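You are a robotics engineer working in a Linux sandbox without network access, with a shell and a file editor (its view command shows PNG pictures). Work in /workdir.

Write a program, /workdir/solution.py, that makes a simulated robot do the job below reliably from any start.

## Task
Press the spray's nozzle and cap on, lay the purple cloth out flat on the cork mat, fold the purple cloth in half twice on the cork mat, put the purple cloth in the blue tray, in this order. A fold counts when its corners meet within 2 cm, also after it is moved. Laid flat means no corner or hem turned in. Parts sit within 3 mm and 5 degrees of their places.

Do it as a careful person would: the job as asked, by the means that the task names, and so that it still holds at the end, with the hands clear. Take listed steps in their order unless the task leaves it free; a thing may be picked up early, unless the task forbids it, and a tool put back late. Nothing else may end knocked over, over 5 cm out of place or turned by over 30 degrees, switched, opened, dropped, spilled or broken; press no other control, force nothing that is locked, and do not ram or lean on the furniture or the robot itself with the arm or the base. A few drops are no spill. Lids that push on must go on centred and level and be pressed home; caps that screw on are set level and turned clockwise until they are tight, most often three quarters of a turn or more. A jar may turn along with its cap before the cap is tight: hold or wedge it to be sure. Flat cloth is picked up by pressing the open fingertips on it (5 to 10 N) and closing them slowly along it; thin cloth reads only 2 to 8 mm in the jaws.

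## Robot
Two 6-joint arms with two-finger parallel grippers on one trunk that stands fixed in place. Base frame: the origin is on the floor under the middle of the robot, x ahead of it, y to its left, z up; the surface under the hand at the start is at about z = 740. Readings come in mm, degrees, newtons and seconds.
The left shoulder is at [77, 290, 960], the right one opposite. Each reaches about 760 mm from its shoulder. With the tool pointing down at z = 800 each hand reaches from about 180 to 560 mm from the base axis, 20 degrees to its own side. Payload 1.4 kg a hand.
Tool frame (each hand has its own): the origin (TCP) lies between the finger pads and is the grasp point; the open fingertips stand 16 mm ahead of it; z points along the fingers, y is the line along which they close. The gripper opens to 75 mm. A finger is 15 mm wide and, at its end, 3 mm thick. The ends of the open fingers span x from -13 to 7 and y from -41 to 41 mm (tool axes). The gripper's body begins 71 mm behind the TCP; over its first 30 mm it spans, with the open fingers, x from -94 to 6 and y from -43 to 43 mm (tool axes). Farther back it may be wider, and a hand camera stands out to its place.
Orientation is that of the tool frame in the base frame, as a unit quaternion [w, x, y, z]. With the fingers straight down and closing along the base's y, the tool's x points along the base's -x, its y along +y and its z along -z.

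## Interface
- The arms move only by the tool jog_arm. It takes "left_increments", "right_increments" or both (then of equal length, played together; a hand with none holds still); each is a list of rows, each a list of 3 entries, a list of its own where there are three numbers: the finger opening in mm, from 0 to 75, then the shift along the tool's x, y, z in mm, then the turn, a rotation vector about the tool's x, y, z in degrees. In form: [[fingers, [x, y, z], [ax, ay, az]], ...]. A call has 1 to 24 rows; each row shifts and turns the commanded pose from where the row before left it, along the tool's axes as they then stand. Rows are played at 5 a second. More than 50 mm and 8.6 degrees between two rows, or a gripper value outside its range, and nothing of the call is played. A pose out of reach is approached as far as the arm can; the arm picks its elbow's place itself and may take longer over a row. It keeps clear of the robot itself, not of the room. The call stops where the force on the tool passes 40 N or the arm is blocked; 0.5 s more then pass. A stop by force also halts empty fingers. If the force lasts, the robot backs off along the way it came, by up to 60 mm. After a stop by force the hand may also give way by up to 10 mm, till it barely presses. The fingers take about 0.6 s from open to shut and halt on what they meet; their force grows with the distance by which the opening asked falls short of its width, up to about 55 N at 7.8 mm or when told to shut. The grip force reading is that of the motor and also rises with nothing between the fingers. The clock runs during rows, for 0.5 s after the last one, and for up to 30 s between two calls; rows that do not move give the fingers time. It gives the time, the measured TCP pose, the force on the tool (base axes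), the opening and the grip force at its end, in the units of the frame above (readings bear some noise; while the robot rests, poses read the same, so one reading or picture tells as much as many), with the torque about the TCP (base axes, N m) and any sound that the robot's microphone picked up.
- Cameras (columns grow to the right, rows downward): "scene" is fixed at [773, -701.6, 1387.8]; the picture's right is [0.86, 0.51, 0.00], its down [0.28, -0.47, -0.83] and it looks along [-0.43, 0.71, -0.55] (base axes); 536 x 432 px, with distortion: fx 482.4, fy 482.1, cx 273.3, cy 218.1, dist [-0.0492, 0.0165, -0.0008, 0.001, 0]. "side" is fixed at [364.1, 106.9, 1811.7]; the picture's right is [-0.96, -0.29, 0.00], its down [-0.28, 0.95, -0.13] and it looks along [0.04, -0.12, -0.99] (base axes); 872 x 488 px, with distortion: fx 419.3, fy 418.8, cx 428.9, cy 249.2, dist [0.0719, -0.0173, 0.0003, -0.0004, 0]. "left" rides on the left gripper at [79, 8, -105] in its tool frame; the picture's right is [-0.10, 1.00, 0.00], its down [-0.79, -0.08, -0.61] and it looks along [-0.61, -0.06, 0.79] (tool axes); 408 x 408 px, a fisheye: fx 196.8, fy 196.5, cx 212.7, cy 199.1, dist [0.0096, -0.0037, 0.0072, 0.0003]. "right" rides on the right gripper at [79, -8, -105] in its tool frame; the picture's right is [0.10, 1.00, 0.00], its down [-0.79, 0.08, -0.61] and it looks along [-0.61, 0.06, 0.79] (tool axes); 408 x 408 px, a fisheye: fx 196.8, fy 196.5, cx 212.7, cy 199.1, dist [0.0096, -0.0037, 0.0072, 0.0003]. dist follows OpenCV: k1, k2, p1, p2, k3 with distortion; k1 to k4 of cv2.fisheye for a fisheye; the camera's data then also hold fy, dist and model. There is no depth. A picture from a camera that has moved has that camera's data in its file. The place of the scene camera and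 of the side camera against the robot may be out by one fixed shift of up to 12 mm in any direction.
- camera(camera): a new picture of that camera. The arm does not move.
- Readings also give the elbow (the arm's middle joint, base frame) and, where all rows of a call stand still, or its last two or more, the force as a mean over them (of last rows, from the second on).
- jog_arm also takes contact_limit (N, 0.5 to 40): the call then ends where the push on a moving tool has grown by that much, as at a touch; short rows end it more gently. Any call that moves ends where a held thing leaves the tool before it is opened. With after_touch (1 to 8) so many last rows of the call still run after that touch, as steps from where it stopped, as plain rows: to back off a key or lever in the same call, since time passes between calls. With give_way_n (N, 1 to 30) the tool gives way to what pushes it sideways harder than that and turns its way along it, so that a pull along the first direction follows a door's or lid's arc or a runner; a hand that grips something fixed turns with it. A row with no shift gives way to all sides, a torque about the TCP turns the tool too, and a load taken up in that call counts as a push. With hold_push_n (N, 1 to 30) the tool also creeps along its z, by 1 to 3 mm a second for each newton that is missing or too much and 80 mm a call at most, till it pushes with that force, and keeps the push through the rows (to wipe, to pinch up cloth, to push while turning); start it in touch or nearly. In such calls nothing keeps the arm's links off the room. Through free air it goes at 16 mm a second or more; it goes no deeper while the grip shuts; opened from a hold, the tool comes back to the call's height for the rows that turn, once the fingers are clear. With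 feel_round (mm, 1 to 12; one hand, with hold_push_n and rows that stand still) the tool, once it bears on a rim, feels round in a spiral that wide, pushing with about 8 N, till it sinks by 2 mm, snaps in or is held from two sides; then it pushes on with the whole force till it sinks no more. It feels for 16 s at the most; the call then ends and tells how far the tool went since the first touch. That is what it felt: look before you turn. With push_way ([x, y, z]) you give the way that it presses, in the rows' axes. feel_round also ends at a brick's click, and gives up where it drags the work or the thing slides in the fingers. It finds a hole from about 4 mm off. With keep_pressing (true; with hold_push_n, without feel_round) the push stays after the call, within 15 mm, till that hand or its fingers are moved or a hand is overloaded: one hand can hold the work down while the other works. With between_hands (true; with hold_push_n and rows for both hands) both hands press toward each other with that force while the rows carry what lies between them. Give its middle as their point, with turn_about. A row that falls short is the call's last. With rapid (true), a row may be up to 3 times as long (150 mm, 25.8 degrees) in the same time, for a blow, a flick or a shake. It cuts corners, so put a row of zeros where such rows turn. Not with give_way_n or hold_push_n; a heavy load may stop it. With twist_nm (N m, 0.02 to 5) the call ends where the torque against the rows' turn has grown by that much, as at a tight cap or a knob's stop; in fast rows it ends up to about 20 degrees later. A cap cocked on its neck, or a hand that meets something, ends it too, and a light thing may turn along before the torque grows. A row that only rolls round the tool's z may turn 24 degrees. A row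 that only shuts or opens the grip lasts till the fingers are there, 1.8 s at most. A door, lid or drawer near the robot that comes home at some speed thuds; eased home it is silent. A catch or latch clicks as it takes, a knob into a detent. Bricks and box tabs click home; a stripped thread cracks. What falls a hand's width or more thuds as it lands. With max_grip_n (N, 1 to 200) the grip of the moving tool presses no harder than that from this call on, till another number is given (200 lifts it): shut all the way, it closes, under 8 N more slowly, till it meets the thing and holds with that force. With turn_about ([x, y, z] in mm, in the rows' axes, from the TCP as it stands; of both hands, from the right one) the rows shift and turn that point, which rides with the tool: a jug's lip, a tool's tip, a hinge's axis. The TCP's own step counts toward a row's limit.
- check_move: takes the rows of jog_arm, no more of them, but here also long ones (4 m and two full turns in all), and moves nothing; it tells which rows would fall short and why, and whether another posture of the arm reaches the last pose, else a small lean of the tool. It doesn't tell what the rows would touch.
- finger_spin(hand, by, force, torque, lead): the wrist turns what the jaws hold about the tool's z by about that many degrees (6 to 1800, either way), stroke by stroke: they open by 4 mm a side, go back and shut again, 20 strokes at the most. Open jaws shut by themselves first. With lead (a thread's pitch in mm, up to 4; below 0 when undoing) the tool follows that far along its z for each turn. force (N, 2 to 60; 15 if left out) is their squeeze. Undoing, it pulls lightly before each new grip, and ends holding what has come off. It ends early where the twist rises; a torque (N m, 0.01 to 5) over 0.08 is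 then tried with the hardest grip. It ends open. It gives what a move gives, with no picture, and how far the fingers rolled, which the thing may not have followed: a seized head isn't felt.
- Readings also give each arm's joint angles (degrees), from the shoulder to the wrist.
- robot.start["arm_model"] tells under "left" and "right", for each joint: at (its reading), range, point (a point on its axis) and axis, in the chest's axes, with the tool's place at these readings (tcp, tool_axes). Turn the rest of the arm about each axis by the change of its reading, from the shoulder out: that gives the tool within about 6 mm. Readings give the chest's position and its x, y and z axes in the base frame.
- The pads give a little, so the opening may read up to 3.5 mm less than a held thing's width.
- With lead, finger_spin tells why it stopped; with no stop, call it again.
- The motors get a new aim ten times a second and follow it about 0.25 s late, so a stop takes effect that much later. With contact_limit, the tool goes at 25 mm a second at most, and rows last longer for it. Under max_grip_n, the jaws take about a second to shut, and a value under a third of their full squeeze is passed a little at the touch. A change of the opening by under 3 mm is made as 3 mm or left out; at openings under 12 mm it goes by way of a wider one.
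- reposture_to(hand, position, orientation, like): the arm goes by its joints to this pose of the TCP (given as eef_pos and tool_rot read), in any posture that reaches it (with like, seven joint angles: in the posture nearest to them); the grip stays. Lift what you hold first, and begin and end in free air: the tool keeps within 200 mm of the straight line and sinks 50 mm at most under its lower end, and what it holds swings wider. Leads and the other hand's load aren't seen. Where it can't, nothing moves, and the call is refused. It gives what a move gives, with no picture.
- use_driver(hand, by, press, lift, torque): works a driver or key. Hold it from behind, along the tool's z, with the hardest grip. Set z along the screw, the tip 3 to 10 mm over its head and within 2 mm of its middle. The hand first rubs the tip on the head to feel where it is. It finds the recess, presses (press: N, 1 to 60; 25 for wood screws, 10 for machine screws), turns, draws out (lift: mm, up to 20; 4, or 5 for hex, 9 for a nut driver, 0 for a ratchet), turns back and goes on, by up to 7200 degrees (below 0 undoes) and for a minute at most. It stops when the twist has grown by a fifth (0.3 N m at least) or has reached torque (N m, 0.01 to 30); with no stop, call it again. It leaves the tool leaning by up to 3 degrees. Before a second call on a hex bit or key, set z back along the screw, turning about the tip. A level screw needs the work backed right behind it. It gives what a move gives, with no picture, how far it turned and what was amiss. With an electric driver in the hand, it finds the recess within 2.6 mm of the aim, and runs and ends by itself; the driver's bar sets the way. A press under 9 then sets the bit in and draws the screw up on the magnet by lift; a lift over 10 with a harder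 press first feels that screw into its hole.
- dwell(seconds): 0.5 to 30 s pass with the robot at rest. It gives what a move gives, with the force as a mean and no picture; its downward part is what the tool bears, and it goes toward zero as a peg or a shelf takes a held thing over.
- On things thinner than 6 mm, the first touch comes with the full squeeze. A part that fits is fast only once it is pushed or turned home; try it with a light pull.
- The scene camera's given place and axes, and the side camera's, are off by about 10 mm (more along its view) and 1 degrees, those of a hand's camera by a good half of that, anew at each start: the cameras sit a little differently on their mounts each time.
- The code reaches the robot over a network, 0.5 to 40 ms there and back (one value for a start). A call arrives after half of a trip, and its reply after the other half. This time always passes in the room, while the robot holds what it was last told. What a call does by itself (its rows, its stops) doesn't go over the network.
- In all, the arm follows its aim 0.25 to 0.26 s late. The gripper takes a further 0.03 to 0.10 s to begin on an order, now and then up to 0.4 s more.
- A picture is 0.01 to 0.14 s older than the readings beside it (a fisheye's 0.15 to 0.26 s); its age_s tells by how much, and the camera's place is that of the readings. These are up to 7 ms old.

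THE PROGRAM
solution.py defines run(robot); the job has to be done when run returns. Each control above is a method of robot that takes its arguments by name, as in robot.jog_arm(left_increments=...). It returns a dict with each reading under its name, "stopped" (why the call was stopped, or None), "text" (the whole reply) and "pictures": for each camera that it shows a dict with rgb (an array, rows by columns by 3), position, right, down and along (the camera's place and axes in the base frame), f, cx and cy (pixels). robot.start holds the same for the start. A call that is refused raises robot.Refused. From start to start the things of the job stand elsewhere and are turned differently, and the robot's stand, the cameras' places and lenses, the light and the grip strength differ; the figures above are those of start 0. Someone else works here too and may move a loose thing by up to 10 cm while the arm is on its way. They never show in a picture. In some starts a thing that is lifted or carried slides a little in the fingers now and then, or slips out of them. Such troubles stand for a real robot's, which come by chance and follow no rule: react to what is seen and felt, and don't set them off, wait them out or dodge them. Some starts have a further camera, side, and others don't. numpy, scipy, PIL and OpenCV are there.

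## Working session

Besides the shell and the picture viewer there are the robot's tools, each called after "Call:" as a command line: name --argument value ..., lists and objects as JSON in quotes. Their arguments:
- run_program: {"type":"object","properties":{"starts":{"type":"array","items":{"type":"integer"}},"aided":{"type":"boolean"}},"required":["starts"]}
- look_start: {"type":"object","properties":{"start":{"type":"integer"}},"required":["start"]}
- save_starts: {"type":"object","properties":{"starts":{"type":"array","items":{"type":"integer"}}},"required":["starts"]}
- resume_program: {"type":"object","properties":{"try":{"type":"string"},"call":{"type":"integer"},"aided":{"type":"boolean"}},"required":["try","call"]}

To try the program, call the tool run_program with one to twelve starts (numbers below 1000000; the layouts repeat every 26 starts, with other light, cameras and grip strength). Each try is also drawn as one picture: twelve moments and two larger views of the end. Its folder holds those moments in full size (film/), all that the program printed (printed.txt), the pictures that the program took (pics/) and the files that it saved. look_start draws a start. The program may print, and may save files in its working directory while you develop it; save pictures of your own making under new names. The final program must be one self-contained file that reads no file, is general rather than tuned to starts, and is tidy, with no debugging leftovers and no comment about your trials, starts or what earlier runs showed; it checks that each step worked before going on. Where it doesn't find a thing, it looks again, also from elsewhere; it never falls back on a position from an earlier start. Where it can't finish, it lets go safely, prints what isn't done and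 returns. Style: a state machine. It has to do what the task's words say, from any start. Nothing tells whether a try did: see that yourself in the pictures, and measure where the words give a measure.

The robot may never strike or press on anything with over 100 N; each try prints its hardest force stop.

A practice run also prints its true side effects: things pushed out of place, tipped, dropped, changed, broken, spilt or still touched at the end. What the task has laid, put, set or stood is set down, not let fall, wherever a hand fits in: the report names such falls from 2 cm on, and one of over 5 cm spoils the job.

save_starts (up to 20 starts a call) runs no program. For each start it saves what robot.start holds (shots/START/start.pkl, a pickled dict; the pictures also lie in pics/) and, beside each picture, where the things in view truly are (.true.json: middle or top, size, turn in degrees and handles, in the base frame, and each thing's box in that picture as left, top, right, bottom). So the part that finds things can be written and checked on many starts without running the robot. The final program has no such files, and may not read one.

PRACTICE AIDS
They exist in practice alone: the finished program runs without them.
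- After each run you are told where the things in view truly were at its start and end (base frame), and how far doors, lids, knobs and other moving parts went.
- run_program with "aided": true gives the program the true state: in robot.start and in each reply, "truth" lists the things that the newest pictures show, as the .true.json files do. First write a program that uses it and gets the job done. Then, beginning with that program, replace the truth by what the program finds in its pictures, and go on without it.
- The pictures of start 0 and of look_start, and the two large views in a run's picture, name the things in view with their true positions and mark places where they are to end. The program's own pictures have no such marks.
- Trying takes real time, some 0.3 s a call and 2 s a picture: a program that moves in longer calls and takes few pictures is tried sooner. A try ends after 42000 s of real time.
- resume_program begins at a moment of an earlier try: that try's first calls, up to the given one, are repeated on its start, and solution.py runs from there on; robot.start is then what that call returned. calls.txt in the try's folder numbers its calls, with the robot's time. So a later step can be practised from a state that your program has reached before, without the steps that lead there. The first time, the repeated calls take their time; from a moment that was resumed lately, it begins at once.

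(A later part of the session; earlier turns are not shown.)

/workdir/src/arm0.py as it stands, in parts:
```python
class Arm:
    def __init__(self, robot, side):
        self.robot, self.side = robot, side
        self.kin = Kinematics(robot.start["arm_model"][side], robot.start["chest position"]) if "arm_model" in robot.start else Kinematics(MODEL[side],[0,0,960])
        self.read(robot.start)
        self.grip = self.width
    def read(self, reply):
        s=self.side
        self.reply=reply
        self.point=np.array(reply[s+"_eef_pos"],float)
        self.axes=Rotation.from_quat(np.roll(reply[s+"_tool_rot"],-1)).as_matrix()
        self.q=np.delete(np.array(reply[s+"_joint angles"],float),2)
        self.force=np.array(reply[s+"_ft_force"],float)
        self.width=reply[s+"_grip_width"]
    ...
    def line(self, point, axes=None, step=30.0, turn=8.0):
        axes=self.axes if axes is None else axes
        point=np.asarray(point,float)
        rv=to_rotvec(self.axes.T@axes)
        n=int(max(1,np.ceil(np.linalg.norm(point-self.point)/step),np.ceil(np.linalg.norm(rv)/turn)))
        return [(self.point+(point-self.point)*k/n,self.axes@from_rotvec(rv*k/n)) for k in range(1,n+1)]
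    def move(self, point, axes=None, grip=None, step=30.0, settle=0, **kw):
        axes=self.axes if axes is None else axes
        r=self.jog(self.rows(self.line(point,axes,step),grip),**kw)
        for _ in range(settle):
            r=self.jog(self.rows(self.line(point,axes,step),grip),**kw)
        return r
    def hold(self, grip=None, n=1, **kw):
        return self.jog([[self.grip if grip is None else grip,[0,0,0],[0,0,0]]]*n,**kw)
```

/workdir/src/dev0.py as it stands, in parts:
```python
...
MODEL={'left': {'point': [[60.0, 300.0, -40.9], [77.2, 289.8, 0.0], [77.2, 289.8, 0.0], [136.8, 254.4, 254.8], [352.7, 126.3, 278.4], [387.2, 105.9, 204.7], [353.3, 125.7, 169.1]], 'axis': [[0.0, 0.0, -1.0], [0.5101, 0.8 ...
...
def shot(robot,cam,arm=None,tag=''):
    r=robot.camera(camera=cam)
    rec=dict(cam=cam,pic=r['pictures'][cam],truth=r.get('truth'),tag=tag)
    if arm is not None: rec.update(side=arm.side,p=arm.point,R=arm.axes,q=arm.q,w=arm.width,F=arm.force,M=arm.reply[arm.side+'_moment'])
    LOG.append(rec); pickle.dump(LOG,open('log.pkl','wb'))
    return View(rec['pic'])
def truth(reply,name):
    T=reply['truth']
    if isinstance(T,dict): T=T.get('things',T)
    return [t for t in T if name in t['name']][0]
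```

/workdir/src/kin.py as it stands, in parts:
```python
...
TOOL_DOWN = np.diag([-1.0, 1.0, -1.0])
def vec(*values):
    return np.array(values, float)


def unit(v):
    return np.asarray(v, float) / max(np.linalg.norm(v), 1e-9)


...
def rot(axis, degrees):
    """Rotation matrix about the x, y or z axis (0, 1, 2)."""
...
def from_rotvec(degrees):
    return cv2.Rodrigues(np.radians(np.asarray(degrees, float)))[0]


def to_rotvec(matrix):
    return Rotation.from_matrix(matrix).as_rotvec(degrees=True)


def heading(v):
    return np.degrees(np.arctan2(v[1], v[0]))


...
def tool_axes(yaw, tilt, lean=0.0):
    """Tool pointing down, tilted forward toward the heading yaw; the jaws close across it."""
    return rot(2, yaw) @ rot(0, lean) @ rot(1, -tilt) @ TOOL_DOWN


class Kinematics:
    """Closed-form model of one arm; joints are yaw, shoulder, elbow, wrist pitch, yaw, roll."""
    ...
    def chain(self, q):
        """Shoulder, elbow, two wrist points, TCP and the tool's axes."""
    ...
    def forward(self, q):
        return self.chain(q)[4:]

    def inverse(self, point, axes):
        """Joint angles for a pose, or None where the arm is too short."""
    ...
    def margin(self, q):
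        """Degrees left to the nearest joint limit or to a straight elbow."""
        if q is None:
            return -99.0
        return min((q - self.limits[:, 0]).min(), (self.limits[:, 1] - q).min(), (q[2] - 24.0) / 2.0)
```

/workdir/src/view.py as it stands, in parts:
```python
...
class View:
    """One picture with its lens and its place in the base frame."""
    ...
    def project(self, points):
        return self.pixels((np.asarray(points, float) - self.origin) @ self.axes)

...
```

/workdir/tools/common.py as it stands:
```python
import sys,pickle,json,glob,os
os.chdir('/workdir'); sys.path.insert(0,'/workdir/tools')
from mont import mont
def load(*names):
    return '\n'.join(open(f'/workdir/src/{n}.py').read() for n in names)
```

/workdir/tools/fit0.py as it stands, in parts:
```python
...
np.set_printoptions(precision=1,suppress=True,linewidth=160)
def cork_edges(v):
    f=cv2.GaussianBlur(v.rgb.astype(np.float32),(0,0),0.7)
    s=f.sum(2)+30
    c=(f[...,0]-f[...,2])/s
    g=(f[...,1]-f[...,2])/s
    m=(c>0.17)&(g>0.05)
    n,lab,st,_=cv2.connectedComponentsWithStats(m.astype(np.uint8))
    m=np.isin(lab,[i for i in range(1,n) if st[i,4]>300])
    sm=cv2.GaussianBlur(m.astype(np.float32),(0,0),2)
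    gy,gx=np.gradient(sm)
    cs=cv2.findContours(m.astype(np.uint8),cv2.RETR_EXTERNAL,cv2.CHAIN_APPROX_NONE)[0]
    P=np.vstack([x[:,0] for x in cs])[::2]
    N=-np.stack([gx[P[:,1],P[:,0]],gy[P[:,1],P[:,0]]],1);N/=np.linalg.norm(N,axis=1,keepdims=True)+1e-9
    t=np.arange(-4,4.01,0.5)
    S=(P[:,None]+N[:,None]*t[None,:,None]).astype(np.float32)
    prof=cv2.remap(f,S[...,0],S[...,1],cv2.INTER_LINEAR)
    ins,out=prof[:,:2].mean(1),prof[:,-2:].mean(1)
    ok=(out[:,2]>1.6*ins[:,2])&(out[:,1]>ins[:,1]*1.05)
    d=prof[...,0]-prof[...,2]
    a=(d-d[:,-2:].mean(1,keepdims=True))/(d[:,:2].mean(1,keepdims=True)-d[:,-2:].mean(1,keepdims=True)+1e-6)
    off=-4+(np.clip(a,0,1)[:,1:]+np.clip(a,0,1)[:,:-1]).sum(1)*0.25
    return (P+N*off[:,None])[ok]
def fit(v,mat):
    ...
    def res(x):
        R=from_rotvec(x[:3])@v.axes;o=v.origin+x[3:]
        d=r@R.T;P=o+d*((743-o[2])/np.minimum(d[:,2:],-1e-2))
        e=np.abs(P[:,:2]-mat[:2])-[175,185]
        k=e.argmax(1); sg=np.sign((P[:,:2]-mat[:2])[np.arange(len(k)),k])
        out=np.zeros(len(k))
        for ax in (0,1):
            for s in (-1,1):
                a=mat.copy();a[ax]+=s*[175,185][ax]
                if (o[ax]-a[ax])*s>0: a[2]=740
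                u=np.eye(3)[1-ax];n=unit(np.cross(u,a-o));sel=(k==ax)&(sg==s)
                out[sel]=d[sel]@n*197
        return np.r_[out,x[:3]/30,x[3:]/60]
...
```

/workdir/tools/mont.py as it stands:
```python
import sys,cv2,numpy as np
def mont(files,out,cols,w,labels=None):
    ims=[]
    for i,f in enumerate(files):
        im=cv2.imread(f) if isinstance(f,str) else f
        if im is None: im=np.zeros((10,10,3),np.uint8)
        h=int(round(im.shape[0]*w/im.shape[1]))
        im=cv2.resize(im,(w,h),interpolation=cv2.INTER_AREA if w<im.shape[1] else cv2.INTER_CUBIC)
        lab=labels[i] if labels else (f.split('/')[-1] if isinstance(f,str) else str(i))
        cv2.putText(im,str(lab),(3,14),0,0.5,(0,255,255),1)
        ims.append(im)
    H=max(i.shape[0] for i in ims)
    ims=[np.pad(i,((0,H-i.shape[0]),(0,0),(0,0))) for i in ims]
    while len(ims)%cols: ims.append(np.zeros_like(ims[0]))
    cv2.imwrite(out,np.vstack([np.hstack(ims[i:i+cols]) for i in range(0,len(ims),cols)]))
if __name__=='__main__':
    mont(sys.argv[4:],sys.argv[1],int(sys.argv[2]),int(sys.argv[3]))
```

View /workdir/view/a.png

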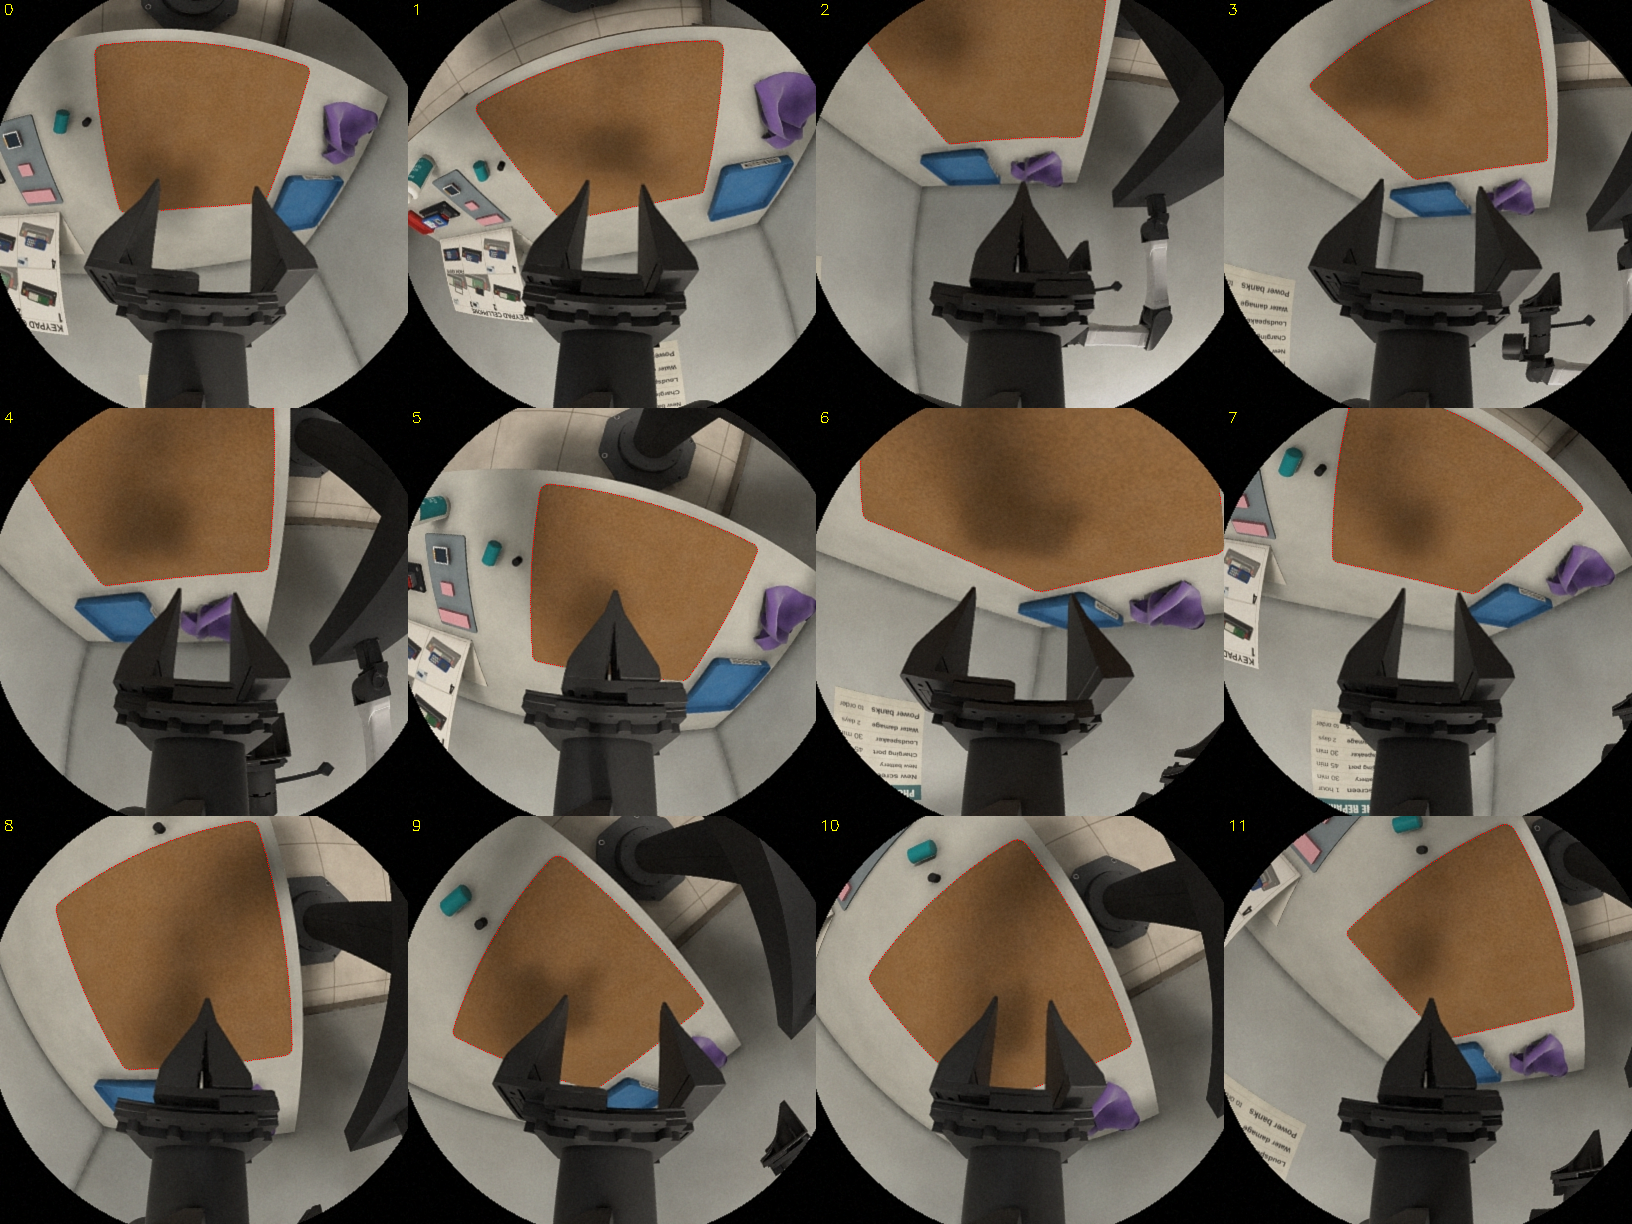

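```bash
cd /workdir; cat > tools/fit1.py <<'E'
from common import *
exec(load('kin','view','dev0'))
np.set_printoptions(precision=2,suppress=True,linewidth=170)
def torque(k,q):
    sh,el,wr,ha,tcp,ax=k.chain(q)
    pts=[(sh+el)/2,(el+wr)/2,(wr+ha)/2,ha+ax[:,2]*60];ms=[1.4,1.0,0.8,0.7]
    turn=rot(2,-k.sign*q[0]);y=turn[:,1]
    x5=(turn@rot(1,q[1]+q[2]+q[3]-180))[:,0]*k.sign
    def t(o,a,i): return sum(np.cross((p-o)/1000,[0,0,-9.8*m])@a for p,m in zip(pts[i:],ms[i:]))
    return np.array([0,t(sh,y,0),t(el,y,1),t(wr,y,2),t(ha,x5,3),0])
for run in sys.argv[1:]:
  log=pickle.load(open(run+'/fit.pkl','rb'))
  for side in ('right','left'):
    k=Kinematics(MODEL[side],[0,0,960])
    recs=[r for r in log if r['cam']==side]
    D=[];prev=None
    for r in recs:
        v=View(r['pic']);x=r['fit'];q=r['q']
        p0,R0=k.forward(q)
        D.append((q,v,v.origin+x[3:],from_rotvec(x[:3])@v.axes,torque(k,q),np.sign(q-prev) if prev is not None else np.zeros(6),r['sd'],p0,R0));prev=q
    if run==sys.argv[1]:
        m=np.array([np.r_[d[8].T@(d[1].origin-d[7]),to_rotvec(d[8].T@d[1].axes)] for d in D]);print('mount',m.mean(0),m.std(0))
    def res(x,use,raw=False):
        x=x*use;out=[]
        for q,v,o,R,tq,dr,sd,p0,R0 in D:
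            q2=q+x[:6]+x[12:18]*tq+x[18:24]*dr+x[30:36]*np.tanh(tq/0.1)
            p,A=k.forward(q2)
            Rb=from_rotvec(x[24:27]);p=Rb@(p-k.base)+k.base+x[27:30];A=Rb@A
            oc=p+A@(R0.T@(v.origin-p0)+x[6:9]);Rc=A@from_rotvec(x[9:12])@R0.T@v.axes
            e=np.r_[to_rotvec(Rc@R.T),oc-o]
            out.append(e if raw else e/(sd*0.3+[.05,.05,.05,.2,.2,.2]))
        return np.array(out) if raw else np.r_[np.ravel(out),x/np.r_[[3]*6,[6]*3,[1]*3,[1]*6,[1]*6,[1]*3,[5]*3,[1]*6]]
    for name,idx in (('offs+mount',range(12)),('+flex',range(18)),('+flex+dir',range(24)),('+flex+sgn',[*range(18),*range(30,36)]),('+flex+base',[*range(18),*range(24,30)]),('all',range(36))):
        use=np.zeros(36);use[list(idx)]=1
        x=least_squares(res,np.zeros(36),args=(use,)).x
        print(side,name,'rms',np.sqrt((res(x,use,True)**2).mean(0)))
        if name in('offs+mount','all'): print('     ',(x*use)[list(idx)])
E
python3 tools/fit1.py runs/004_start0 runs/004_start3
```

```text
mount [  79.44   -7.12 -104.07  -30.59  -27.76   81.15] [0.39 0.18 0.26 0.03 0.05 0.04]
right offs+mount rms [0.23 0.21 0.17 2.79 1.49 0.76]
      [ 0.24 -0.25  1.58 -2.73  0.14 -2.19  1.72 -0.64 -0.6  -0.24 -0.3  -0.31]
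right +flex rms [0.23 0.24 0.17 2.7  1.51 0.63]
right +flex+dir rms [0.22 0.25 0.14 2.56 1.59 0.63]
right +flex+sgn rms [0.23 0.24 0.16 2.68 1.5  0.64]
right +flex+base rms [0.12 0.16 0.14 2.19 0.93 0.76]
right all rms [0.11 0.17 0.11 2.09 0.8  0.79]
      [-0.12  0.45 -1.56 -0.51 -0.37 -2.6   1.63 -3.22  0.56 -0.23 -0.3  -0.16  0.    0.02  0.2  -0.05  0.02 -0.   -0.04 -0.03 -0.04 -0.04 -0.11 -0.07  0.24 -1.01 -0.01 -4.7
  1.64 -9.25 -0.    0.05 -0.17  0.1   0.16  0.  ]
mount [  79.19    7.78 -104.15  -28.43  -31.36   91.82] [0.3  0.22 0.19 0.06 0.04 0.03]
left offs+mount rms [0.18 0.15 0.12 2.75 1.72 1.01]
      [ -0.05  -0.1    1.14  -0.41   0.49   3.34   2.23   2.22 -11.4   -0.08  -0.36  -0.47]
left +flex rms [0.17 0.15 0.12 2.56 1.64 1.07]
left +flex+dir rms [0.15 0.16 0.13 2.37 1.63 0.98]
left +flex+sgn rms [0.16 0.14 0.12 2.58 1.62 1.05]
left +flex+base rms [0.12 0.14 0.12 1.82 1.16 0.93]
left all rms [0.1  0.15 0.13 1.62 1.15 0.84]
      [  0.01  -1.64  -1.05   1.53  -0.05   3.56   1.99   1.99 -13.5   -0.27  -0.29  -0.44   0.     0.12   0.22   0.68  -0.58  -0.    -0.08  -0.09  -0.08  -0.05  -0.02  -0.09
   0.07  -0.63  -0.     3.34  -0.07 -13.64  -0.    -0.18  -0.12  -0.16   0.22   0.  ]
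right offs+mount rms [0.31 0.41 0.23 1.75 3.12 3.24]
      [-1.45  2.58 -2.32  3.59 -1.21 -1.89  5.11  2.68 -6.68 -0.4   0.03  0.49]
right +flex rms [0.46 0.35 0.22 1.51 2.98 1.45]
right +flex+dir rms [0.46 0.34 0.22 1.31 2.78 1.44]
right +flex+sgn rms [0.46 0.36 0.22 1.52 2.96 1.44]
right +flex+base rms [0.13 0.14 0.14 1.46 1.48 0.76]
right all rms [0.09 0.13 0.12 1.22 1.3  0.79]
      [-0.06  0.18 -1.08  3.81 -1.53  0.1   6.73  3.16 -7.39 -0.12 -0.1  -0.07 -0.    0.02  0.27  0.11 -0.33 -0.   -0.09 -0.08 -0.1  -0.08 -0.05 -0.06  0.01 -0.72 -0.01 18.51
 -1.83 -8.5   0.    0.02 -0.12  0.15  0.2   0.  ]
left offs+mount rms [0.22 0.36 0.26 3.84 2.48 2.55]
      [ 0.67 -2.42  4.66 -5.48 -0.58  2.8   2.91 -0.83 -5.71  0.33 -0.67  0.05]
left +flex rms [0.29 0.37 0.27 3.68 2.51 1.26]
left +flex+dir rms [0.28 0.44 0.24 3.06 2.25 1.18]
left +flex+sgn rms [0.3  0.36 0.26 3.68 2.49 1.25]
left +flex+base rms [0.1  0.21 0.17 2.38 1.36 1.15]
left all rms [0.08 0.23 0.17 2.05 1.17 1.02]
      [ -0.41  -0.52  -0.69  -3.38  -1.12   1.79   2.    -0.93  -4.98   0.63  -0.68  -0.08  -0.     0.07   0.24   0.52  -0.39   0.    -0.11  -0.09  -0.12  -0.04  -0.05  -0.06
  -0.09  -0.8    0.05 -13.34  -0.97  -5.34   0.    -0.06  -0.08  -0.15   0.26   0.  ]
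```

```bash
cd /workdir; sed -i 's/\[175,185\]/HALF/g; s/^def cork_edges/HALF=[float(a) for a in os.environ.get("HALF","180 190").split()]\ndef cork_edges/' tools/fit0.py; for h in "175 185" "180 190" "185 195"; do echo $h; HALF=$h python3 tools/fit0.py runs/004_start0 runs/004_start3 | tail -2; python3 tools/fit1.py runs/004_start0 runs/004_start3 | grep -E "offs|all"; done
```

```text
175 185
scene None [  0.1   0.5   0.2 -13.2  16.8 -25.9] 0.03 0.4
side None [ -0.7  -0.2  -0.2   0.1   1.  -34.7] 0.07 1.3
right offs+mount rms [0.23 0.21 0.17 2.79 1.49 0.76]
right all rms [0.11 0.17 0.11 2.09 0.8  0.79]
left offs+mount rms [0.18 0.15 0.12 2.75 1.72 1.01]
left all rms [0.1  0.15 0.13 1.62 1.15 0.84]
right offs+mount rms [0.31 0.41 0.23 1.75 3.12 3.24]
right all rms [0.09 0.13 0.12 1.22 1.3  0.79]
left offs+mount rms [0.22 0.36 0.26 3.84 2.48 2.55]
left all rms [0.08 0.23 0.17 2.05 1.17 1.02]
180 190
scene None [ 0.   0.5  0.2 -3.4 -1.  -7.9] 0.04 0.4
side None [-0.4 -0.4 -0.2 -4.6 -0.5 -5.4] 0.07 1.3
right offs+mount rms [0.23 0.19 0.17 1.35 2.21 1.72]
right all rms [0.09 0.12 0.1  0.73 0.91 0.44]
left offs+mount rms [0.18 0.12 0.13 1.55 0.86 1.2 ]
left all rms [0.1  0.06 0.12 0.97 0.85 0.42]
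right offs+mount rms [0.28 0.38 0.23 1.55 2.5  2.2 ]
right all rms [0.08 0.13 0.12 1.27 1.02 0.44]
left offs+mount rms [0.21 0.34 0.26 2.64 2.92 3.14]
left all rms [0.09 0.15 0.16 1.01 0.86 0.43]
185 195
scene None [ -0.    0.5   0.2   6.4 -18.7   9.9] 0.04 0.4
side None [-0.2 -0.5 -0.2 -9.9 -1.4 23.7] 0.07 1.3
right offs+mount rms [0.24 0.17 0.18 2.73 3.24 3.07]
right all rms [0.11 0.12 0.1  2.33 1.78 0.99]
left offs+mount rms [0.18 0.12 0.13 1.95 2.08 2.08]
left all rms [0.13 0.13 0.12 1.53 1.73 0.95]
right offs+mount rms [0.26 0.36 0.23 2.58 2.52 1.69]
right all rms [0.11 0.15 0.12 2.43 1.72 0.89]
left offs+mount rms [0.2  0.33 0.26 2.95 3.94 4.  ]
left all rms [0.13 0.13 0.16 1.81 1.51 0.97]
```

```bash
cd /workdir; sed -i 's/self.grip = self.width/self.grip = min(self.width,75.0)/' src/arm0.py
cat src/kin.py src/view.py src/arm0.py src/dev0.py > solution.py; cat >> solution.py <<'E'
def run(robot):
    L,R=Arm(robot,'left'),Arm(robot,'right')
    mat=np.array(truth(robot.start,'cork')['top'])
    rng=np.random.default_rng(int(abs(L.point[1])*10))
    L.move([300,300,1000],tool_axes(0,0)); R.move([300,-300,1000],tool_axes(0,0))
    for A in (R,L):
        n=0
        while n<36:
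            p=mat+vec(rng.uniform(-160,170),rng.uniform(-270,140)*A.kin.sign*-1,rng.uniform(60,270))
            az=heading(p-A.kin.base)
            ax=tool_axes(az+rng.uniform(-90,90),rng.uniform(-35,55),rng.uniform(-15,15))
            if min(A.kin.margin(A.kin.inverse(*x)) for x in A.line(p,ax))<3: continue
            cams=np.array([x[0]+x[1]@vec(79,0,-105) for x in A.line(p,ax)]+[x[0] for x in A.line(p,ax)])
            if cams[:,0].min()<230 or cams[:,2].min()<790: continue
            if ((abs(cams[:,1]-mat[1])>110)&(cams[:,2]<910)).any(): continue
            c=p+ax@vec(79,0,-105)
            if unit(mat-c)@ax@vec(-0.61,0,0.79)<0.55: continue
            A.move(p,ax,grip=[75,40,75,0][n%4]); A.hold(n=2); n+=1
            shot(robot,A.side,A)
        A.move(A.point+vec(0,0,1020-A.point[2]))
        A.move([300,A.kin.base[1],1020],tool_axes(0,0),grip=75)
    shot(robot,'scene'); shot(robot,'side')
E
```

```text
(no output)
```

Call:
run_program --starts '[1,2,18,45]' --aided true

```text
start 1: the program ran to its end; ended at 248 s after 224 calls; force stops 0; side effects: none; picture: runs/005_start1/film.png
truly, at the start (base frame, mm): screen spray bottle middle [488.0, -296.0, 797.0], turned 156.0 degrees; black spray nozzle middle [517.0, -355.0, 748.0], turned 59.0 degrees; teal spray cap middle [403.0, -334.0, 753.0], turned -171.0 degrees; purple cloth middle [458.0, 277.0, 761.0], its own corners [[535.0, 284.0, 752.0], [497.0, 222.0, 741.0], [389.0, 252.0, 741.0], [397.0, 376.0, 741.0]], 30% lying open; cork mat top [538.0, -70.0, 743.0], turned -90.0 degrees; blue tray top [733.0, 260.0, 744.0], turned -90.0 degrees; new display middle [491.0, -456.0, 755.0], turned -90.0 degrees; cracked display middle [558.0, -607.0, 775.0], turned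 -90.0 degrees; small parts board middle [563.0, -456.0, 746.0], turned -90.0 degrees; blue keypad cover middle [558.0, -633.0, 777.0], turned -90.0 degrees
truly, at the end (base frame, mm): screen spray bottle middle [488.0, -296.0, 797.0], turned 156.0 degrees; black spray nozzle middle [517.0, -355.0, 748.0], turned 59.0 degrees; teal spray cap middle [403.0, -334.0, 753.0], turned -171.0 degrees; purple cloth middle [458.0, 277.0, 761.0], its own corners [[535.0, 284.0, 752.0], [497.0, 222.0, 741.0], [389.0, 252.0, 741.0], [397.0, 376.0, 741.0]], 30% lying open; cork mat top [538.0, -70.0, 743.0], turned -90.0 degrees; blue tray top [733.0, 260.0, 744.0], turned -90.0 degrees; new display middle [491.0, -456.0, 755.0], turned -90.0 degrees; small parts board middle [563.0, -456.0, 746.0], turned -90.0 degrees

start 2: the program ran to its end; ended at 256 s after 224 calls; force stops 0; side effects: none; picture: runs/005_start2/film.png
truly, at the start (base frame, mm): screen spray bottle middle [296.0, -282.0, 797.0], turned -51.0 degrees; black spray nozzle middle [410.0, -270.0, 748.0], turned 41.0 degrees; teal spray cap middle [606.0, -227.0, 753.0], turned -101.0 degrees; purple cloth middle [356.0, 263.0, 757.0], its own corners [[438.0, 274.0, 742.0], [401.0, 203.0, 741.0], [280.0, 263.0, 741.0], [301.0, 387.0, 741.0]], 32% lying open; cork mat top [388.0, -20.0, 743.0], turned -90.0 degrees; blue tray top [583.0, 310.0, 744.0], turned -90.0 degrees; new display middle [341.0, -406.0, 755.0], turned -90.0 degrees; cracked display middle [408.0, -557.0, 775.0], turned -90.0 degrees; blue keypad cover middle [408.0, -583.0, 777.0], turned -90.0 degrees; small parts board middle [413.0, -406.0, 746.0], turned -90.0 degrees; blue tray middle [583.0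, 310.0, 755.0], turned -90.0 degrees; red scrap tray middle [413.0, -751.0, 752.0], turned -90.0 degrees; keypad cellphone leaflet middle [647.0, -583.0, 873.0], turned -90.0 degrees
truly, at the end (base frame, mm): screen spray bottle middle [296.0, -282.0, 797.0], turned -51.0 degrees; black spray nozzle middle [410.0, -270.0, 748.0], turned 41.0 degrees; teal spray cap middle [606.0, -227.0, 753.0], turned -101.0 degrees; purple cloth middle [356.0, 263.0, 757.0], its own corners [[438.0, 274.0, 742.0], [401.0, 203.0, 741.0], [280.0, 263.0, 741.0], [301.0, 387.0, 741.0]], 32% lying open; cork mat top [388.0, -20.0, 743.0], turned -90.0 degrees; blue tray top [583.0, 310.0, 744.0], turned -90.0 degrees; new display middle [341.0, -406.0, 755.0], turned -90.0 degrees; small parts board middle [413.0, -406.0, 746.0], turned -90.0 degrees; cracked display middle [408.0, -557.0, 775.0], turned -90.0 degrees; blue keypad cover middle [408.0, -583.0, 777.0], turned -90.0 degrees; blue tray middle [583.0, 310.0, 755.0], turned -90.0 degrees

start 18: the program ran to its end; ended at 252 s after 224 calls; force stops 0; side effects: none; picture: runs/005_start18/film.png
truly, at the start (base frame, mm): screen spray bottle middle [549.0, -191.0, 797.0], turned 0.0 degrees; black spray nozzle middle [313.0, -230.0, 748.0], turned 25.0 degrees; teal spray cap middle [471.0, -260.0, 753.0], turned 61.0 degrees; purple cloth middle [378.0, 318.0, 758.0], its own corners [[451.0, 365.0, 742.0], [455.0, 282.0, 743.0], [313.0, 261.0, 741.0], [305.0, 397.0, 741.0]], 29% lying open; cork mat top [438.0, 30.0, 743.0], turned -90.0 degrees; blue tray top [633.0, 360.0, 744.0], turned -90.0 degrees; new display middle [391.0, -356.0, 755.0], turned -90.0 degrees; cracked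 display middle [458.0, -507.0, 775.0], turned -90.0 degrees; blue keypad cover middle [458.0, -533.0, 777.0], turned -90.0 degrees; small parts board middle [463.0, -356.0, 746.0], turned -90.0 degrees; red scrap tray middle [463.0, -701.0, 752.0], turned -90.0 degrees
truly, at the end (base frame, mm): screen spray bottle middle [549.0, -191.0, 797.0], turned 0.0 degrees; black spray nozzle middle [313.0, -230.0, 748.0], turned 25.0 degrees; teal spray cap middle [471.0, -260.0, 753.0], turned 61.0 degrees; purple cloth middle [378.0, 318.0, 758.0], its own corners [[451.0, 365.0, 742.0], [455.0, 282.0, 743.0], [313.0, 261.0, 741.0], [305.0, 397.0, 741.0]], 29% lying open; cork mat top [438.0, 30.0, 743.0], turned -90.0 degrees; blue tray top [633.0, 360.0, 744.0], turned -90.0 degrees; new display middle [391.0, -356.0, 755.0], turned -90.0 degrees; small parts board middle [463.0, -356.0, 746.0], turned -90.0 degrees; cracked display middle [458.0, -507.0, 775.0], turned -90.0 degrees; blue keypad cover middle [458.0, -533.0, 777.0], turned -90.0 degrees; blue tray middle [633.0, 360.0, 755.0], turned -90.0 degrees

start 45: the program ran to its end; ended at 252 s after 224 calls; force stops 0; side effects: none; picture: runs/005_start45/film.png
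truly, at the start (base frame, mm): screen spray bottle middle [672.0, -320.0, 797.0], turned -100.0 degrees; black spray nozzle middle [499.0, -357.0, 748.0], turned 77.0 degrees; teal spray cap middle [400.0, -345.0, 753.0], turned -159.0 degrees; purple cloth middle [443.0, 279.0, 760.0], its own corners [[512.0, 337.0, 746.0], [509.0, 250.0, 741.0], [369.0, 229.0, 741.0], [363.0, 367.0, 741.0]], 28% lying open; cork mat top [488.0, -70.0, 743.0], turned -90.0 degrees; blue tray top [683.0, 260.0, 744.0], turned -90.0 degrees; new display middle [441.0, -456.0, 755.0], turned -90.0 degrees; steel display retainer middle [508.0, -607.0, 775.0], turned -90.0 degrees; cracked display middle [508.0, -607.0, 775.0], turned -90.0 degrees; small parts board middle [513.0, -456.0, 746.0], turned -90.0 degrees; blue keypad cover middle [508.0, -633.0, 777.0], turned -90.0 degrees
truly, at the end (base frame, mm): screen spray bottle middle [672.0, -320.0, 797.0], turned -100.0 degrees; black spray nozzle middle [499.0, -357.0, 748.0], turned 77.0 degrees; teal spray cap middle [400.0, -345.0, 753.0], turned -159.0 degrees; purple cloth middle [443.0, 279.0, 760.0], its own corners [[512.0, 337.0, 746.0], [509.0, 250.0, 741.0], [369.0, 229.0, 741.0], [363.0, 367.0, 741.0]], 28% lying open; cork mat top [488.0, -70.0, 743.0], turned -90.0 degrees; blue tray top [683.0, 260.0, 744.0], turned -90.0 degrees; new display middle [441.0, -456.0, 755.0], turned -90.0 degrees; small parts board middle [513.0, -456.0, 746.0], turned -90.0 degrees; steel display retainer middle [508.0, -607.0, 775.0], turned -90.0 degrees; cracked display middle [508.0, -607.0, 775.0], turned -90.0 degrees
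```

```bash
cd /workdir; python3 tools/fit0.py runs/005_start1 runs/005_start2 runs/005_start18 runs/005_start45 | awk '{print $(NF-1)}' | sort -n | tail -3; cat > tools/fit2.py <<'E'
from common import *
exec(load('kin','view','dev0'))
np.set_printoptions(precision=2,suppress=True,linewidth=200)
def rots(axis,deg):
    a=np.radians(deg);c,s=np.cos(a),np.sin(a);m=np.zeros(a.shape+(3,3));i,j=(axis+1)%3,(axis+2)%3
    m[...,axis,axis]=1;m[...,i,i]=c;m[...,j,j]=c;m[...,i,j]=-s;m[...,j,i]=s;return m
def chain(k,q,dl=np.zeros(4)):
    turn=rots(2,-k.sign*q[:,0]);sh=k.base+turn[...,0]*20
    el=sh+(turn@rots(1,q[:,1]))[...,2]*(264+dl[0])
    wr=el+turn@rots(1,q[:,1]+q[:,2]-90)@vec(245+dl[1],0,60)
    fr=turn@rots(1,q[:,1]+q[:,2]+q[:,3]-180);ha=wr-fr[...,2]*(74+dl[2])
    ax=fr@rots(0,k.sign*(q[:,4]-90))@rots(2,k.sign*q[:,5])@TOOL_DOWN
    return sh,el,wr,ha,ha+ax@k.TCP,ax,turn,fr
def torque(k,q):
    sh,el,wr,ha,tcp,ax,turn,fr=chain(k,q)
    pts=[(sh+el)/2,(el+wr)/2,(wr+ha)/2,ha+ax[...,2]*60];ms=[1.4,1.0,0.8,0.7]
    y=turn[...,1];x5=fr[...,0]*k.sign
    def t(o,a,i): return sum((np.cross((p-o)/1000,[0,0,-9.8*m])*a).sum(1) for p,m in zip(pts[i:],ms[i:]))
    return np.stack([0*q[:,0],t(sh,y,0),t(el,y,1),t(wr,y,2),t(ha,x5,3),ax[:,2,1]*k.sign*0.1],1)
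G=dict(off=(6,3),mt=(3,6),mr=(3,1),flex=(6,1),dir=(6,1),sgn=(6,1),br=(3,1),bt=(3,8),gain=(6,2),len=(3,3),sin=(12,1),matsz=(1,.01))
IDX={};n=0
for g,(c,s) in G.items(): IDX[g]=slice(n,n+c);n+=c
SD=np.concatenate([[s]*c for c,s in G.values()])
sets=[]
for run in sorted(glob.glob('runs/005*')):
  log=pickle.load(open(run+'/fit.pkl','rb'))
  for side in ('right','left'):
    k=Kinematics(MODEL[side],[0,0,960]);recs=[r for r in log if r['cam']==side]
    q=np.array([r['q'] for r in recs]);dr=np.sign(np.diff(q,axis=0,prepend=q[:1]))
    V=[View(r['pic']) for r in recs]
    o=np.array([v.origin+r['fit'][3:] for v,r in zip(V,recs)]);R=np.array([from_rotvec(r['fit'][:3])@v.axes for v,r in zip(V,recs)])
    p0,R0=chain(k,q)[4:6]
    mo=np.einsum('nji,nj->ni',R0,np.array([v.origin for v in V])-p0);mR=R0.transpose(0,2,1)@np.array([v.axes for v in V])
    sd=np.array([r['sd'] for r in recs]);mat=np.array([t['top'] for r in log for t in r['truth'] if 'cork' in t['name']][0])
    sets.append((run[-7:]+side[0],k,q,dr,torque(k,q),o,R,mo,mR,sd*0.2+[.04,.04,.04,.15,.15,.15],mat))
def res(y,use,S,raw=False):
    x=np.zeros(n);x[use]=y;X={g:x[i] for g,i in IDX.items()}
    _,k,q,dr,tq,o,R,mo,mR,sd,mat=S
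    qr=np.radians(q-[0,30,80,60,90,0])
    q2=q+X['off']+X['flex']*tq+X['dir']*dr+X['sgn']*np.tanh(tq/0.1)+X['gain']*qr+X['sin'][:6]*np.sin(2*qr)+X['sin'][6:]*np.cos(2*qr)
    p,A=chain(k,q2,X['len'])[4:6];Rb=from_rotvec(X['br']);p=(p-k.base)@Rb.T+k.base+X['bt'];A=Rb@A
    oc=p+np.einsum('nij,nj->ni',A,mo+X['mt']);Rc=A@from_rotvec(X['mr'])@mR
    e=np.c_[Rotation.from_matrix(Rc@R.transpose(0,2,1)).as_rotvec(degrees=True),oc-(mat+(o-mat)*(1+X['matsz']))]
    return e if raw else np.r_[(e/sd).ravel(),y/SD[use]]
for names in [a.split() for a in sys.argv[1:]]:
    use=np.zeros(n,bool)
    for g in ['off','mt','mr']+names:
        if g in IDX: use[IDX[g]]=True
    E=[];XS=[]
    for S in sets:
        s=least_squares(res,np.zeros(use.sum()),args=(use,S),loss='soft_l1');E.append(res(s.x,use,S,True));x=np.zeros(n);x[use]=s.x;XS.append(x)
    print(names,'mad',1.48*np.median(np.abs(np.vstack(E)),0))
    if 'v' in names:
        for g in IDX:
            if use[IDX[g]].any(): print(g);print(np.array(XS)[:,IDX[g]].T*(100 if g=='matsz' else 1))
E
python3 tools/fit2.py "" "flex" "flex dir" "flex dir bt" "flex dir bt br" "flex dir gain" "flex dir sgn" "flex dir bt br gain" "flex dir bt br sgn" "flex dir bt br len" "flex dir bt br matsz" "flex dir bt br gain sin sgn len matsz"
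```

```text
0.18
0.19
0.2Traceback (most recent call last):
  File "/workdir/tools/fit0.py", line 59, in <module>
    for p in E: im[int(round(p[1])),int(round(p[0]))]=(0,0,255)
                ~~^^^^^^^^^^^^^^^^^^^^^^^^^^^^^^^^^^^
IndexError: index 408 is out of bounds for axis 0 with size 408
Traceback (most recent call last):
  File "/workdir/tools/fit2.py", line 26, in <module>
    log=pickle.load(open(run+'/fit.pkl','rb'))
                    ~~~~^^^^^^^^^^^^^^^^^^^^^
FileNotFoundError: [Errno 2] No such file or directory: 'runs/005_start18/fit.pkl'
```

```bash
cd /workdir; sed -i 's/for p in E: im\[int(round(p\[1\])),int(round(p\[0\]))\]=(0,0,255)/pass/' tools/fit0.py; export OMP_NUM_THREADS=1 OPENBLAS_NUM_THREADS=1; python3 tools/fit0.py runs/005_start1 runs/005_start2 runs/005_start18 runs/005_start45 >/dev/null; python3 tools/fit2.py "" "flex" "flex dir" "flex dir bt" "flex dir bt br" "flex dir gain" "flex dir sgn" "flex dir bt br gain" "flex dir bt br sgn" "flex dir bt br len" "flex dir bt br matsz" "flex dir bt br gain sin sgn len matsz"
```

```text
[] mad [0.29 0.19 0.22 1.85 1.77 1.44]
['flex'] mad [0.31 0.18 0.22 1.55 1.84 1.13]
['flex', 'dir'] mad [0.28 0.17 0.17 1.53 2.02 1.04]
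['flex', 'dir', 'bt'] mad [0.22 0.13 0.17 1.05 1.44 0.96]
['flex', 'dir', 'bt', 'br'] mad [0.1  0.12 0.15 0.97 1.44 0.72]
['flex', 'dir', 'gain'] mad [0.29 0.16 0.17 1.27 1.73 1.12]
['flex', 'dir', 'sgn'] mad [0.26 0.17 0.18 1.53 1.97 1.04]
['flex', 'dir', 'bt', 'br', 'gain'] mad [0.1  0.11 0.14 0.91 1.17 0.64]
['flex', 'dir', 'bt', 'br', 'sgn'] mad [0.1  0.09 0.15 0.97 1.42 0.7 ]
['flex', 'dir', 'bt', 'br', 'len'] mad [0.1  0.12 0.14 0.82 1.01 0.62]
['flex', 'dir', 'bt', 'br', 'matsz'] mad [0.1  0.12 0.14 0.93 1.09 0.61]
['flex', 'dir', 'bt', 'br', 'gain', 'sin', 'sgn', 'len', 'matsz'] mad [0.09 0.09 0.13 0.71 0.98 0.46]
```

```bash
cd /workdir; export OMP_NUM_THREADS=1 OPENBLAS_NUM_THREADS=1; python3 tools/fit2.py "flex dir bt br sgn matsz v"; cat >> tools/fit2.py <<'E'
import matplotlib
E
sed -i '$d' tools/fit2.py; python3 - <<'E'
import sys; sys.argv=['x','flex bt br sgn matsz']
sys.path.insert(0,'/workdir/tools')
exec(open('/workdir/tools/fit2.py').read())
S=sets[0];e=E[0];q=S[2]
for i in range(24): print(np.diff(q,axis=0,prepend=q[:1])[i,[0,4,5]],e[i])
E
```

```text
['flex', 'dir', 'bt', 'br', 'sgn', 'matsz', 'v'] mad [0.1  0.1  0.14 0.91 1.11 0.59]
off
[[ 0.26  0.4   0.31 -0.13  0.65  0.3   0.35  0.07]
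 [ 0.62  0.88 -0.24  1.05 -0.22 -0.06  1.15  0.3 ]
 [-0.95 -0.52 -0.06 -1.19  0.72  0.03 -0.72 -0.43]
 [ 1.45  0.19  0.46  2.36  2.51  0.95  4.47  0.84]
 [ 1.45  2.46  0.49 -0.09  1.79  2.21  0.76  1.14]
 [-3.47 -0.37 -2.34 -2.16  0.83 -1.57 -1.52 -5.09]]
mt
[[ -5.79   0.22   4.29  10.49   4.42   6.36   3.58   2.64]
 [  7.48   6.37  -0.23  -1.08  -0.85  -1.76  -0.85   1.64]
 [-11.02  -1.19  -8.35   2.28  -2.97  -6.39  -0.74  -5.37]]
mr
[[-0.13 -0.29  0.24  0.17  0.37  0.09 -0.08 -0.49]
 [-0.08  0.09  0.33 -0.8   0.27  0.19 -0.58 -0.99]
 [-0.39 -0.16 -0.1   0.38  0.    0.25 -0.19  0.18]]
flex
[[ 0.    0.    0.   -0.    0.    0.    0.    0.  ]
 [ 0.06  0.02  0.06  0.01  0.05  0.05  0.06  0.04]
 [ 0.22  0.06  0.06  0.05  0.06 -0.    0.11  0.03]
 [ 0.26  0.27  0.16  0.01  0.17  0.3   0.29  0.25]
 [ 0.8   0.46  0.62 -0.24  0.34  0.42 -0.24  0.64]
 [-0.02  0.02  0.03 -0.02  0.    0.01  0.01  0.03]]
dir
[[ 0.03 -0.05 -0.05 -0.06 -0.07 -0.05 -0.04 -0.07]
 [-0.03 -0.05 -0.07 -0.01 -0.08 -0.08 -0.08 -0.06]
 [ 0.   -0.03 -0.04  0.02 -0.05 -0.05 -0.08  0.03]
 [-0.04 -0.04 -0.06 -0.05 -0.01 -0.03 -0.04 -0.02]
 [-0.07 -0.08 -0.07 -0.06 -0.11 -0.06 -0.09 -0.04]
 [-0.01 -0.1  -0.07 -0.1  -0.08 -0.05 -0.07 -0.07]]
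sgn
[[-0.   -0.   -0.   -0.   -0.   -0.   -0.   -0.  ]
 [ 0.07  0.09 -0.03  0.11 -0.02 -0.01  0.12  0.03]
 [-0.1  -0.06 -0.01 -0.12  0.08  0.   -0.08 -0.05]
 [ 0.11  0.17  0.14  0.18  0.19  0.13  0.09  0.1 ]
 [-0.03  0.02  0.08  0.16  0.    0.04  0.09 -0.01]
 [-0.12  0.17  0.22 -0.15 -0.    0.08  0.13  0.28]]
br
[[ 0.19 -0.42  0.3  -0.02  0.13 -0.19  0.51 -0.18]
 [-1.4  -1.02 -0.92 -0.76 -0.79 -0.97 -1.64 -0.77]
 [ 0.03 -0.05  0.03  0.01  0.07 -0.03  0.04 -0.01]]
bt
[[ 6.27  0.67  3.62  5.42 16.04  2.53 17.68  1.81]
 [ 2.33 -3.52  1.52 -0.75  1.63 -5.68 -0.73 -6.66]
 [-1.74 -1.73 -3.63 -3.16 -2.46 -5.89 -3.17 -3.31]]
matsz
[[-0.4  -1.3  -1.01 -0.81 -0.91 -0.99 -0.43 -0.96]]
['flex', 'bt', 'br', 'sgn', 'matsz'] mad [0.12 0.11 0.18 0.92 1.03 0.63]
[0. 0. 0.] [-0.02  0.06 -0.22  0.4  -0.12  0.28]
[  -8.7  -45.6 -125.5] [ 0.03  0.12  0.17  0.5   0.36 -0.82]
[-15.4  11.9  31.3] [-0.22 -0.11 -0.14 -0.28  1.01 -0.04]
[  8.  -35.5 -16.6] [-0.21  0.05  0.15  0.09  0.96 -0.15]
[ 36.4  88.7 108.4] [-0.08 -0.12 -0.3  -0.09  1.69 -1.01]
[-39.9 -52.9 -37.1] [-0.01  0.09 -0.06  0.39 -0.11  1.14]
[ 33.6  41.  -55.7] [ 0.04  0.17 -0.01  0.37  0.05  0.09]
[-19.5 -30.7  32. ] [ 0.11 -0.12  0.13 -0.67  0.06  0.09]
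[ 3.9 20.2 41.7] [-0.07 -0.05  0.08 -0.64  0.92  0.93]
[-12.6 -59.8 -75.1] [-0.07  0.02 -0.16 -0.12 -1.52 -0.23]
[ 2.6 46.6 99. ] [ 0.15  0.12 -0.15  1.5  -2.98  0.31]
[-17.  -20.5 -81.5] [ 0.1  -0.09  0.04  0.69 -0.34 -1.01]
[-10.9 -12.6  23. ] [ 0.12 -0.11 -0.08  0.46 -0.71 -0.32]
[ 37.9  19.2 -48.2] [-0.21  0.18 -0.06  2.15 -0.55 -0.11]
[ 12.2  39.5 122.1] [-0.03  0.02  0.01 -1.5   0.85 -0.35]
[-16.1 -18.4 -87.7] [ 0.51 -0.4  -0.08 -1.52 -4.17 -2.88]
[13.6  0.8 29.2] [ 0.03  0.24  0.11  1.31 -1.48 -0.25]
[-30.7 -47.8 -51.1] [-0.24  0.    0.09 -0.16  1.63  0.15]
[10.  42.7 58. ] [ 0.1  -0.03  0.14 -0.4  -1.19 -0.84]
[ 26.7   7.3 -16.5] [-0.14 -0.26 -0.04 -0.09  0.55  0.28]
[-40.9 -43.1 -29.2] [-0.2   0.14  0.1   0.1   1.26  0.02]
[-8.5 11.4  9.2] [ 0.12  0.16  0.15  5.18 -0.56 -1.85]
[ 44.9   0.3 -12.7] [ 0.01  0.1  -0.18  0.16 -0.35 -0.27]
[-13.1   1.8  14.2] [ 0.01 -0.16 -0.04 -0.74 -0.96 -0.5 ]
```

```bash
cd /workdir; cat > /tmp/t.py <<'E'
import sys; sys.path.insert(0,'/workdir/tools')
from common import *
exec(load('kin','view','dev0'))
log=pickle.load(open('runs/005_start1/log.pkl','rb'))
ims=[]
for i in (0,1,3,36):
    r=log[i];v=View(r['pic']);S=6
    x0,y0=130,160
    im=cv2.resize(v.rgb[y0:y0+80,x0:x0+150,::-1],None,fx=S,fy=S,interpolation=cv2.INTER_CUBIC)
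    im=np.clip(255*(im/255.)**0.6,0,255).astype(np.uint8)
    for s in (-1,1):
        for t,c in (((0,0),(0,255,0)),((0,16),(0,0,255)),((7,16),(255,0,0)),((-13,16),(255,255,0))):
            u=v.project(r['p']+r['R']@vec(t[0],s*r['w']/2,t[1]))
            cv2.circle(im,tuple(np.int32((u-[x0,y0]+.5)*S)),3,c,-1)
    ims.append(im)
mont(ims,'view/a.png',2,900)
E
python3 /tmp/t.py
```

```text
(no output)
```

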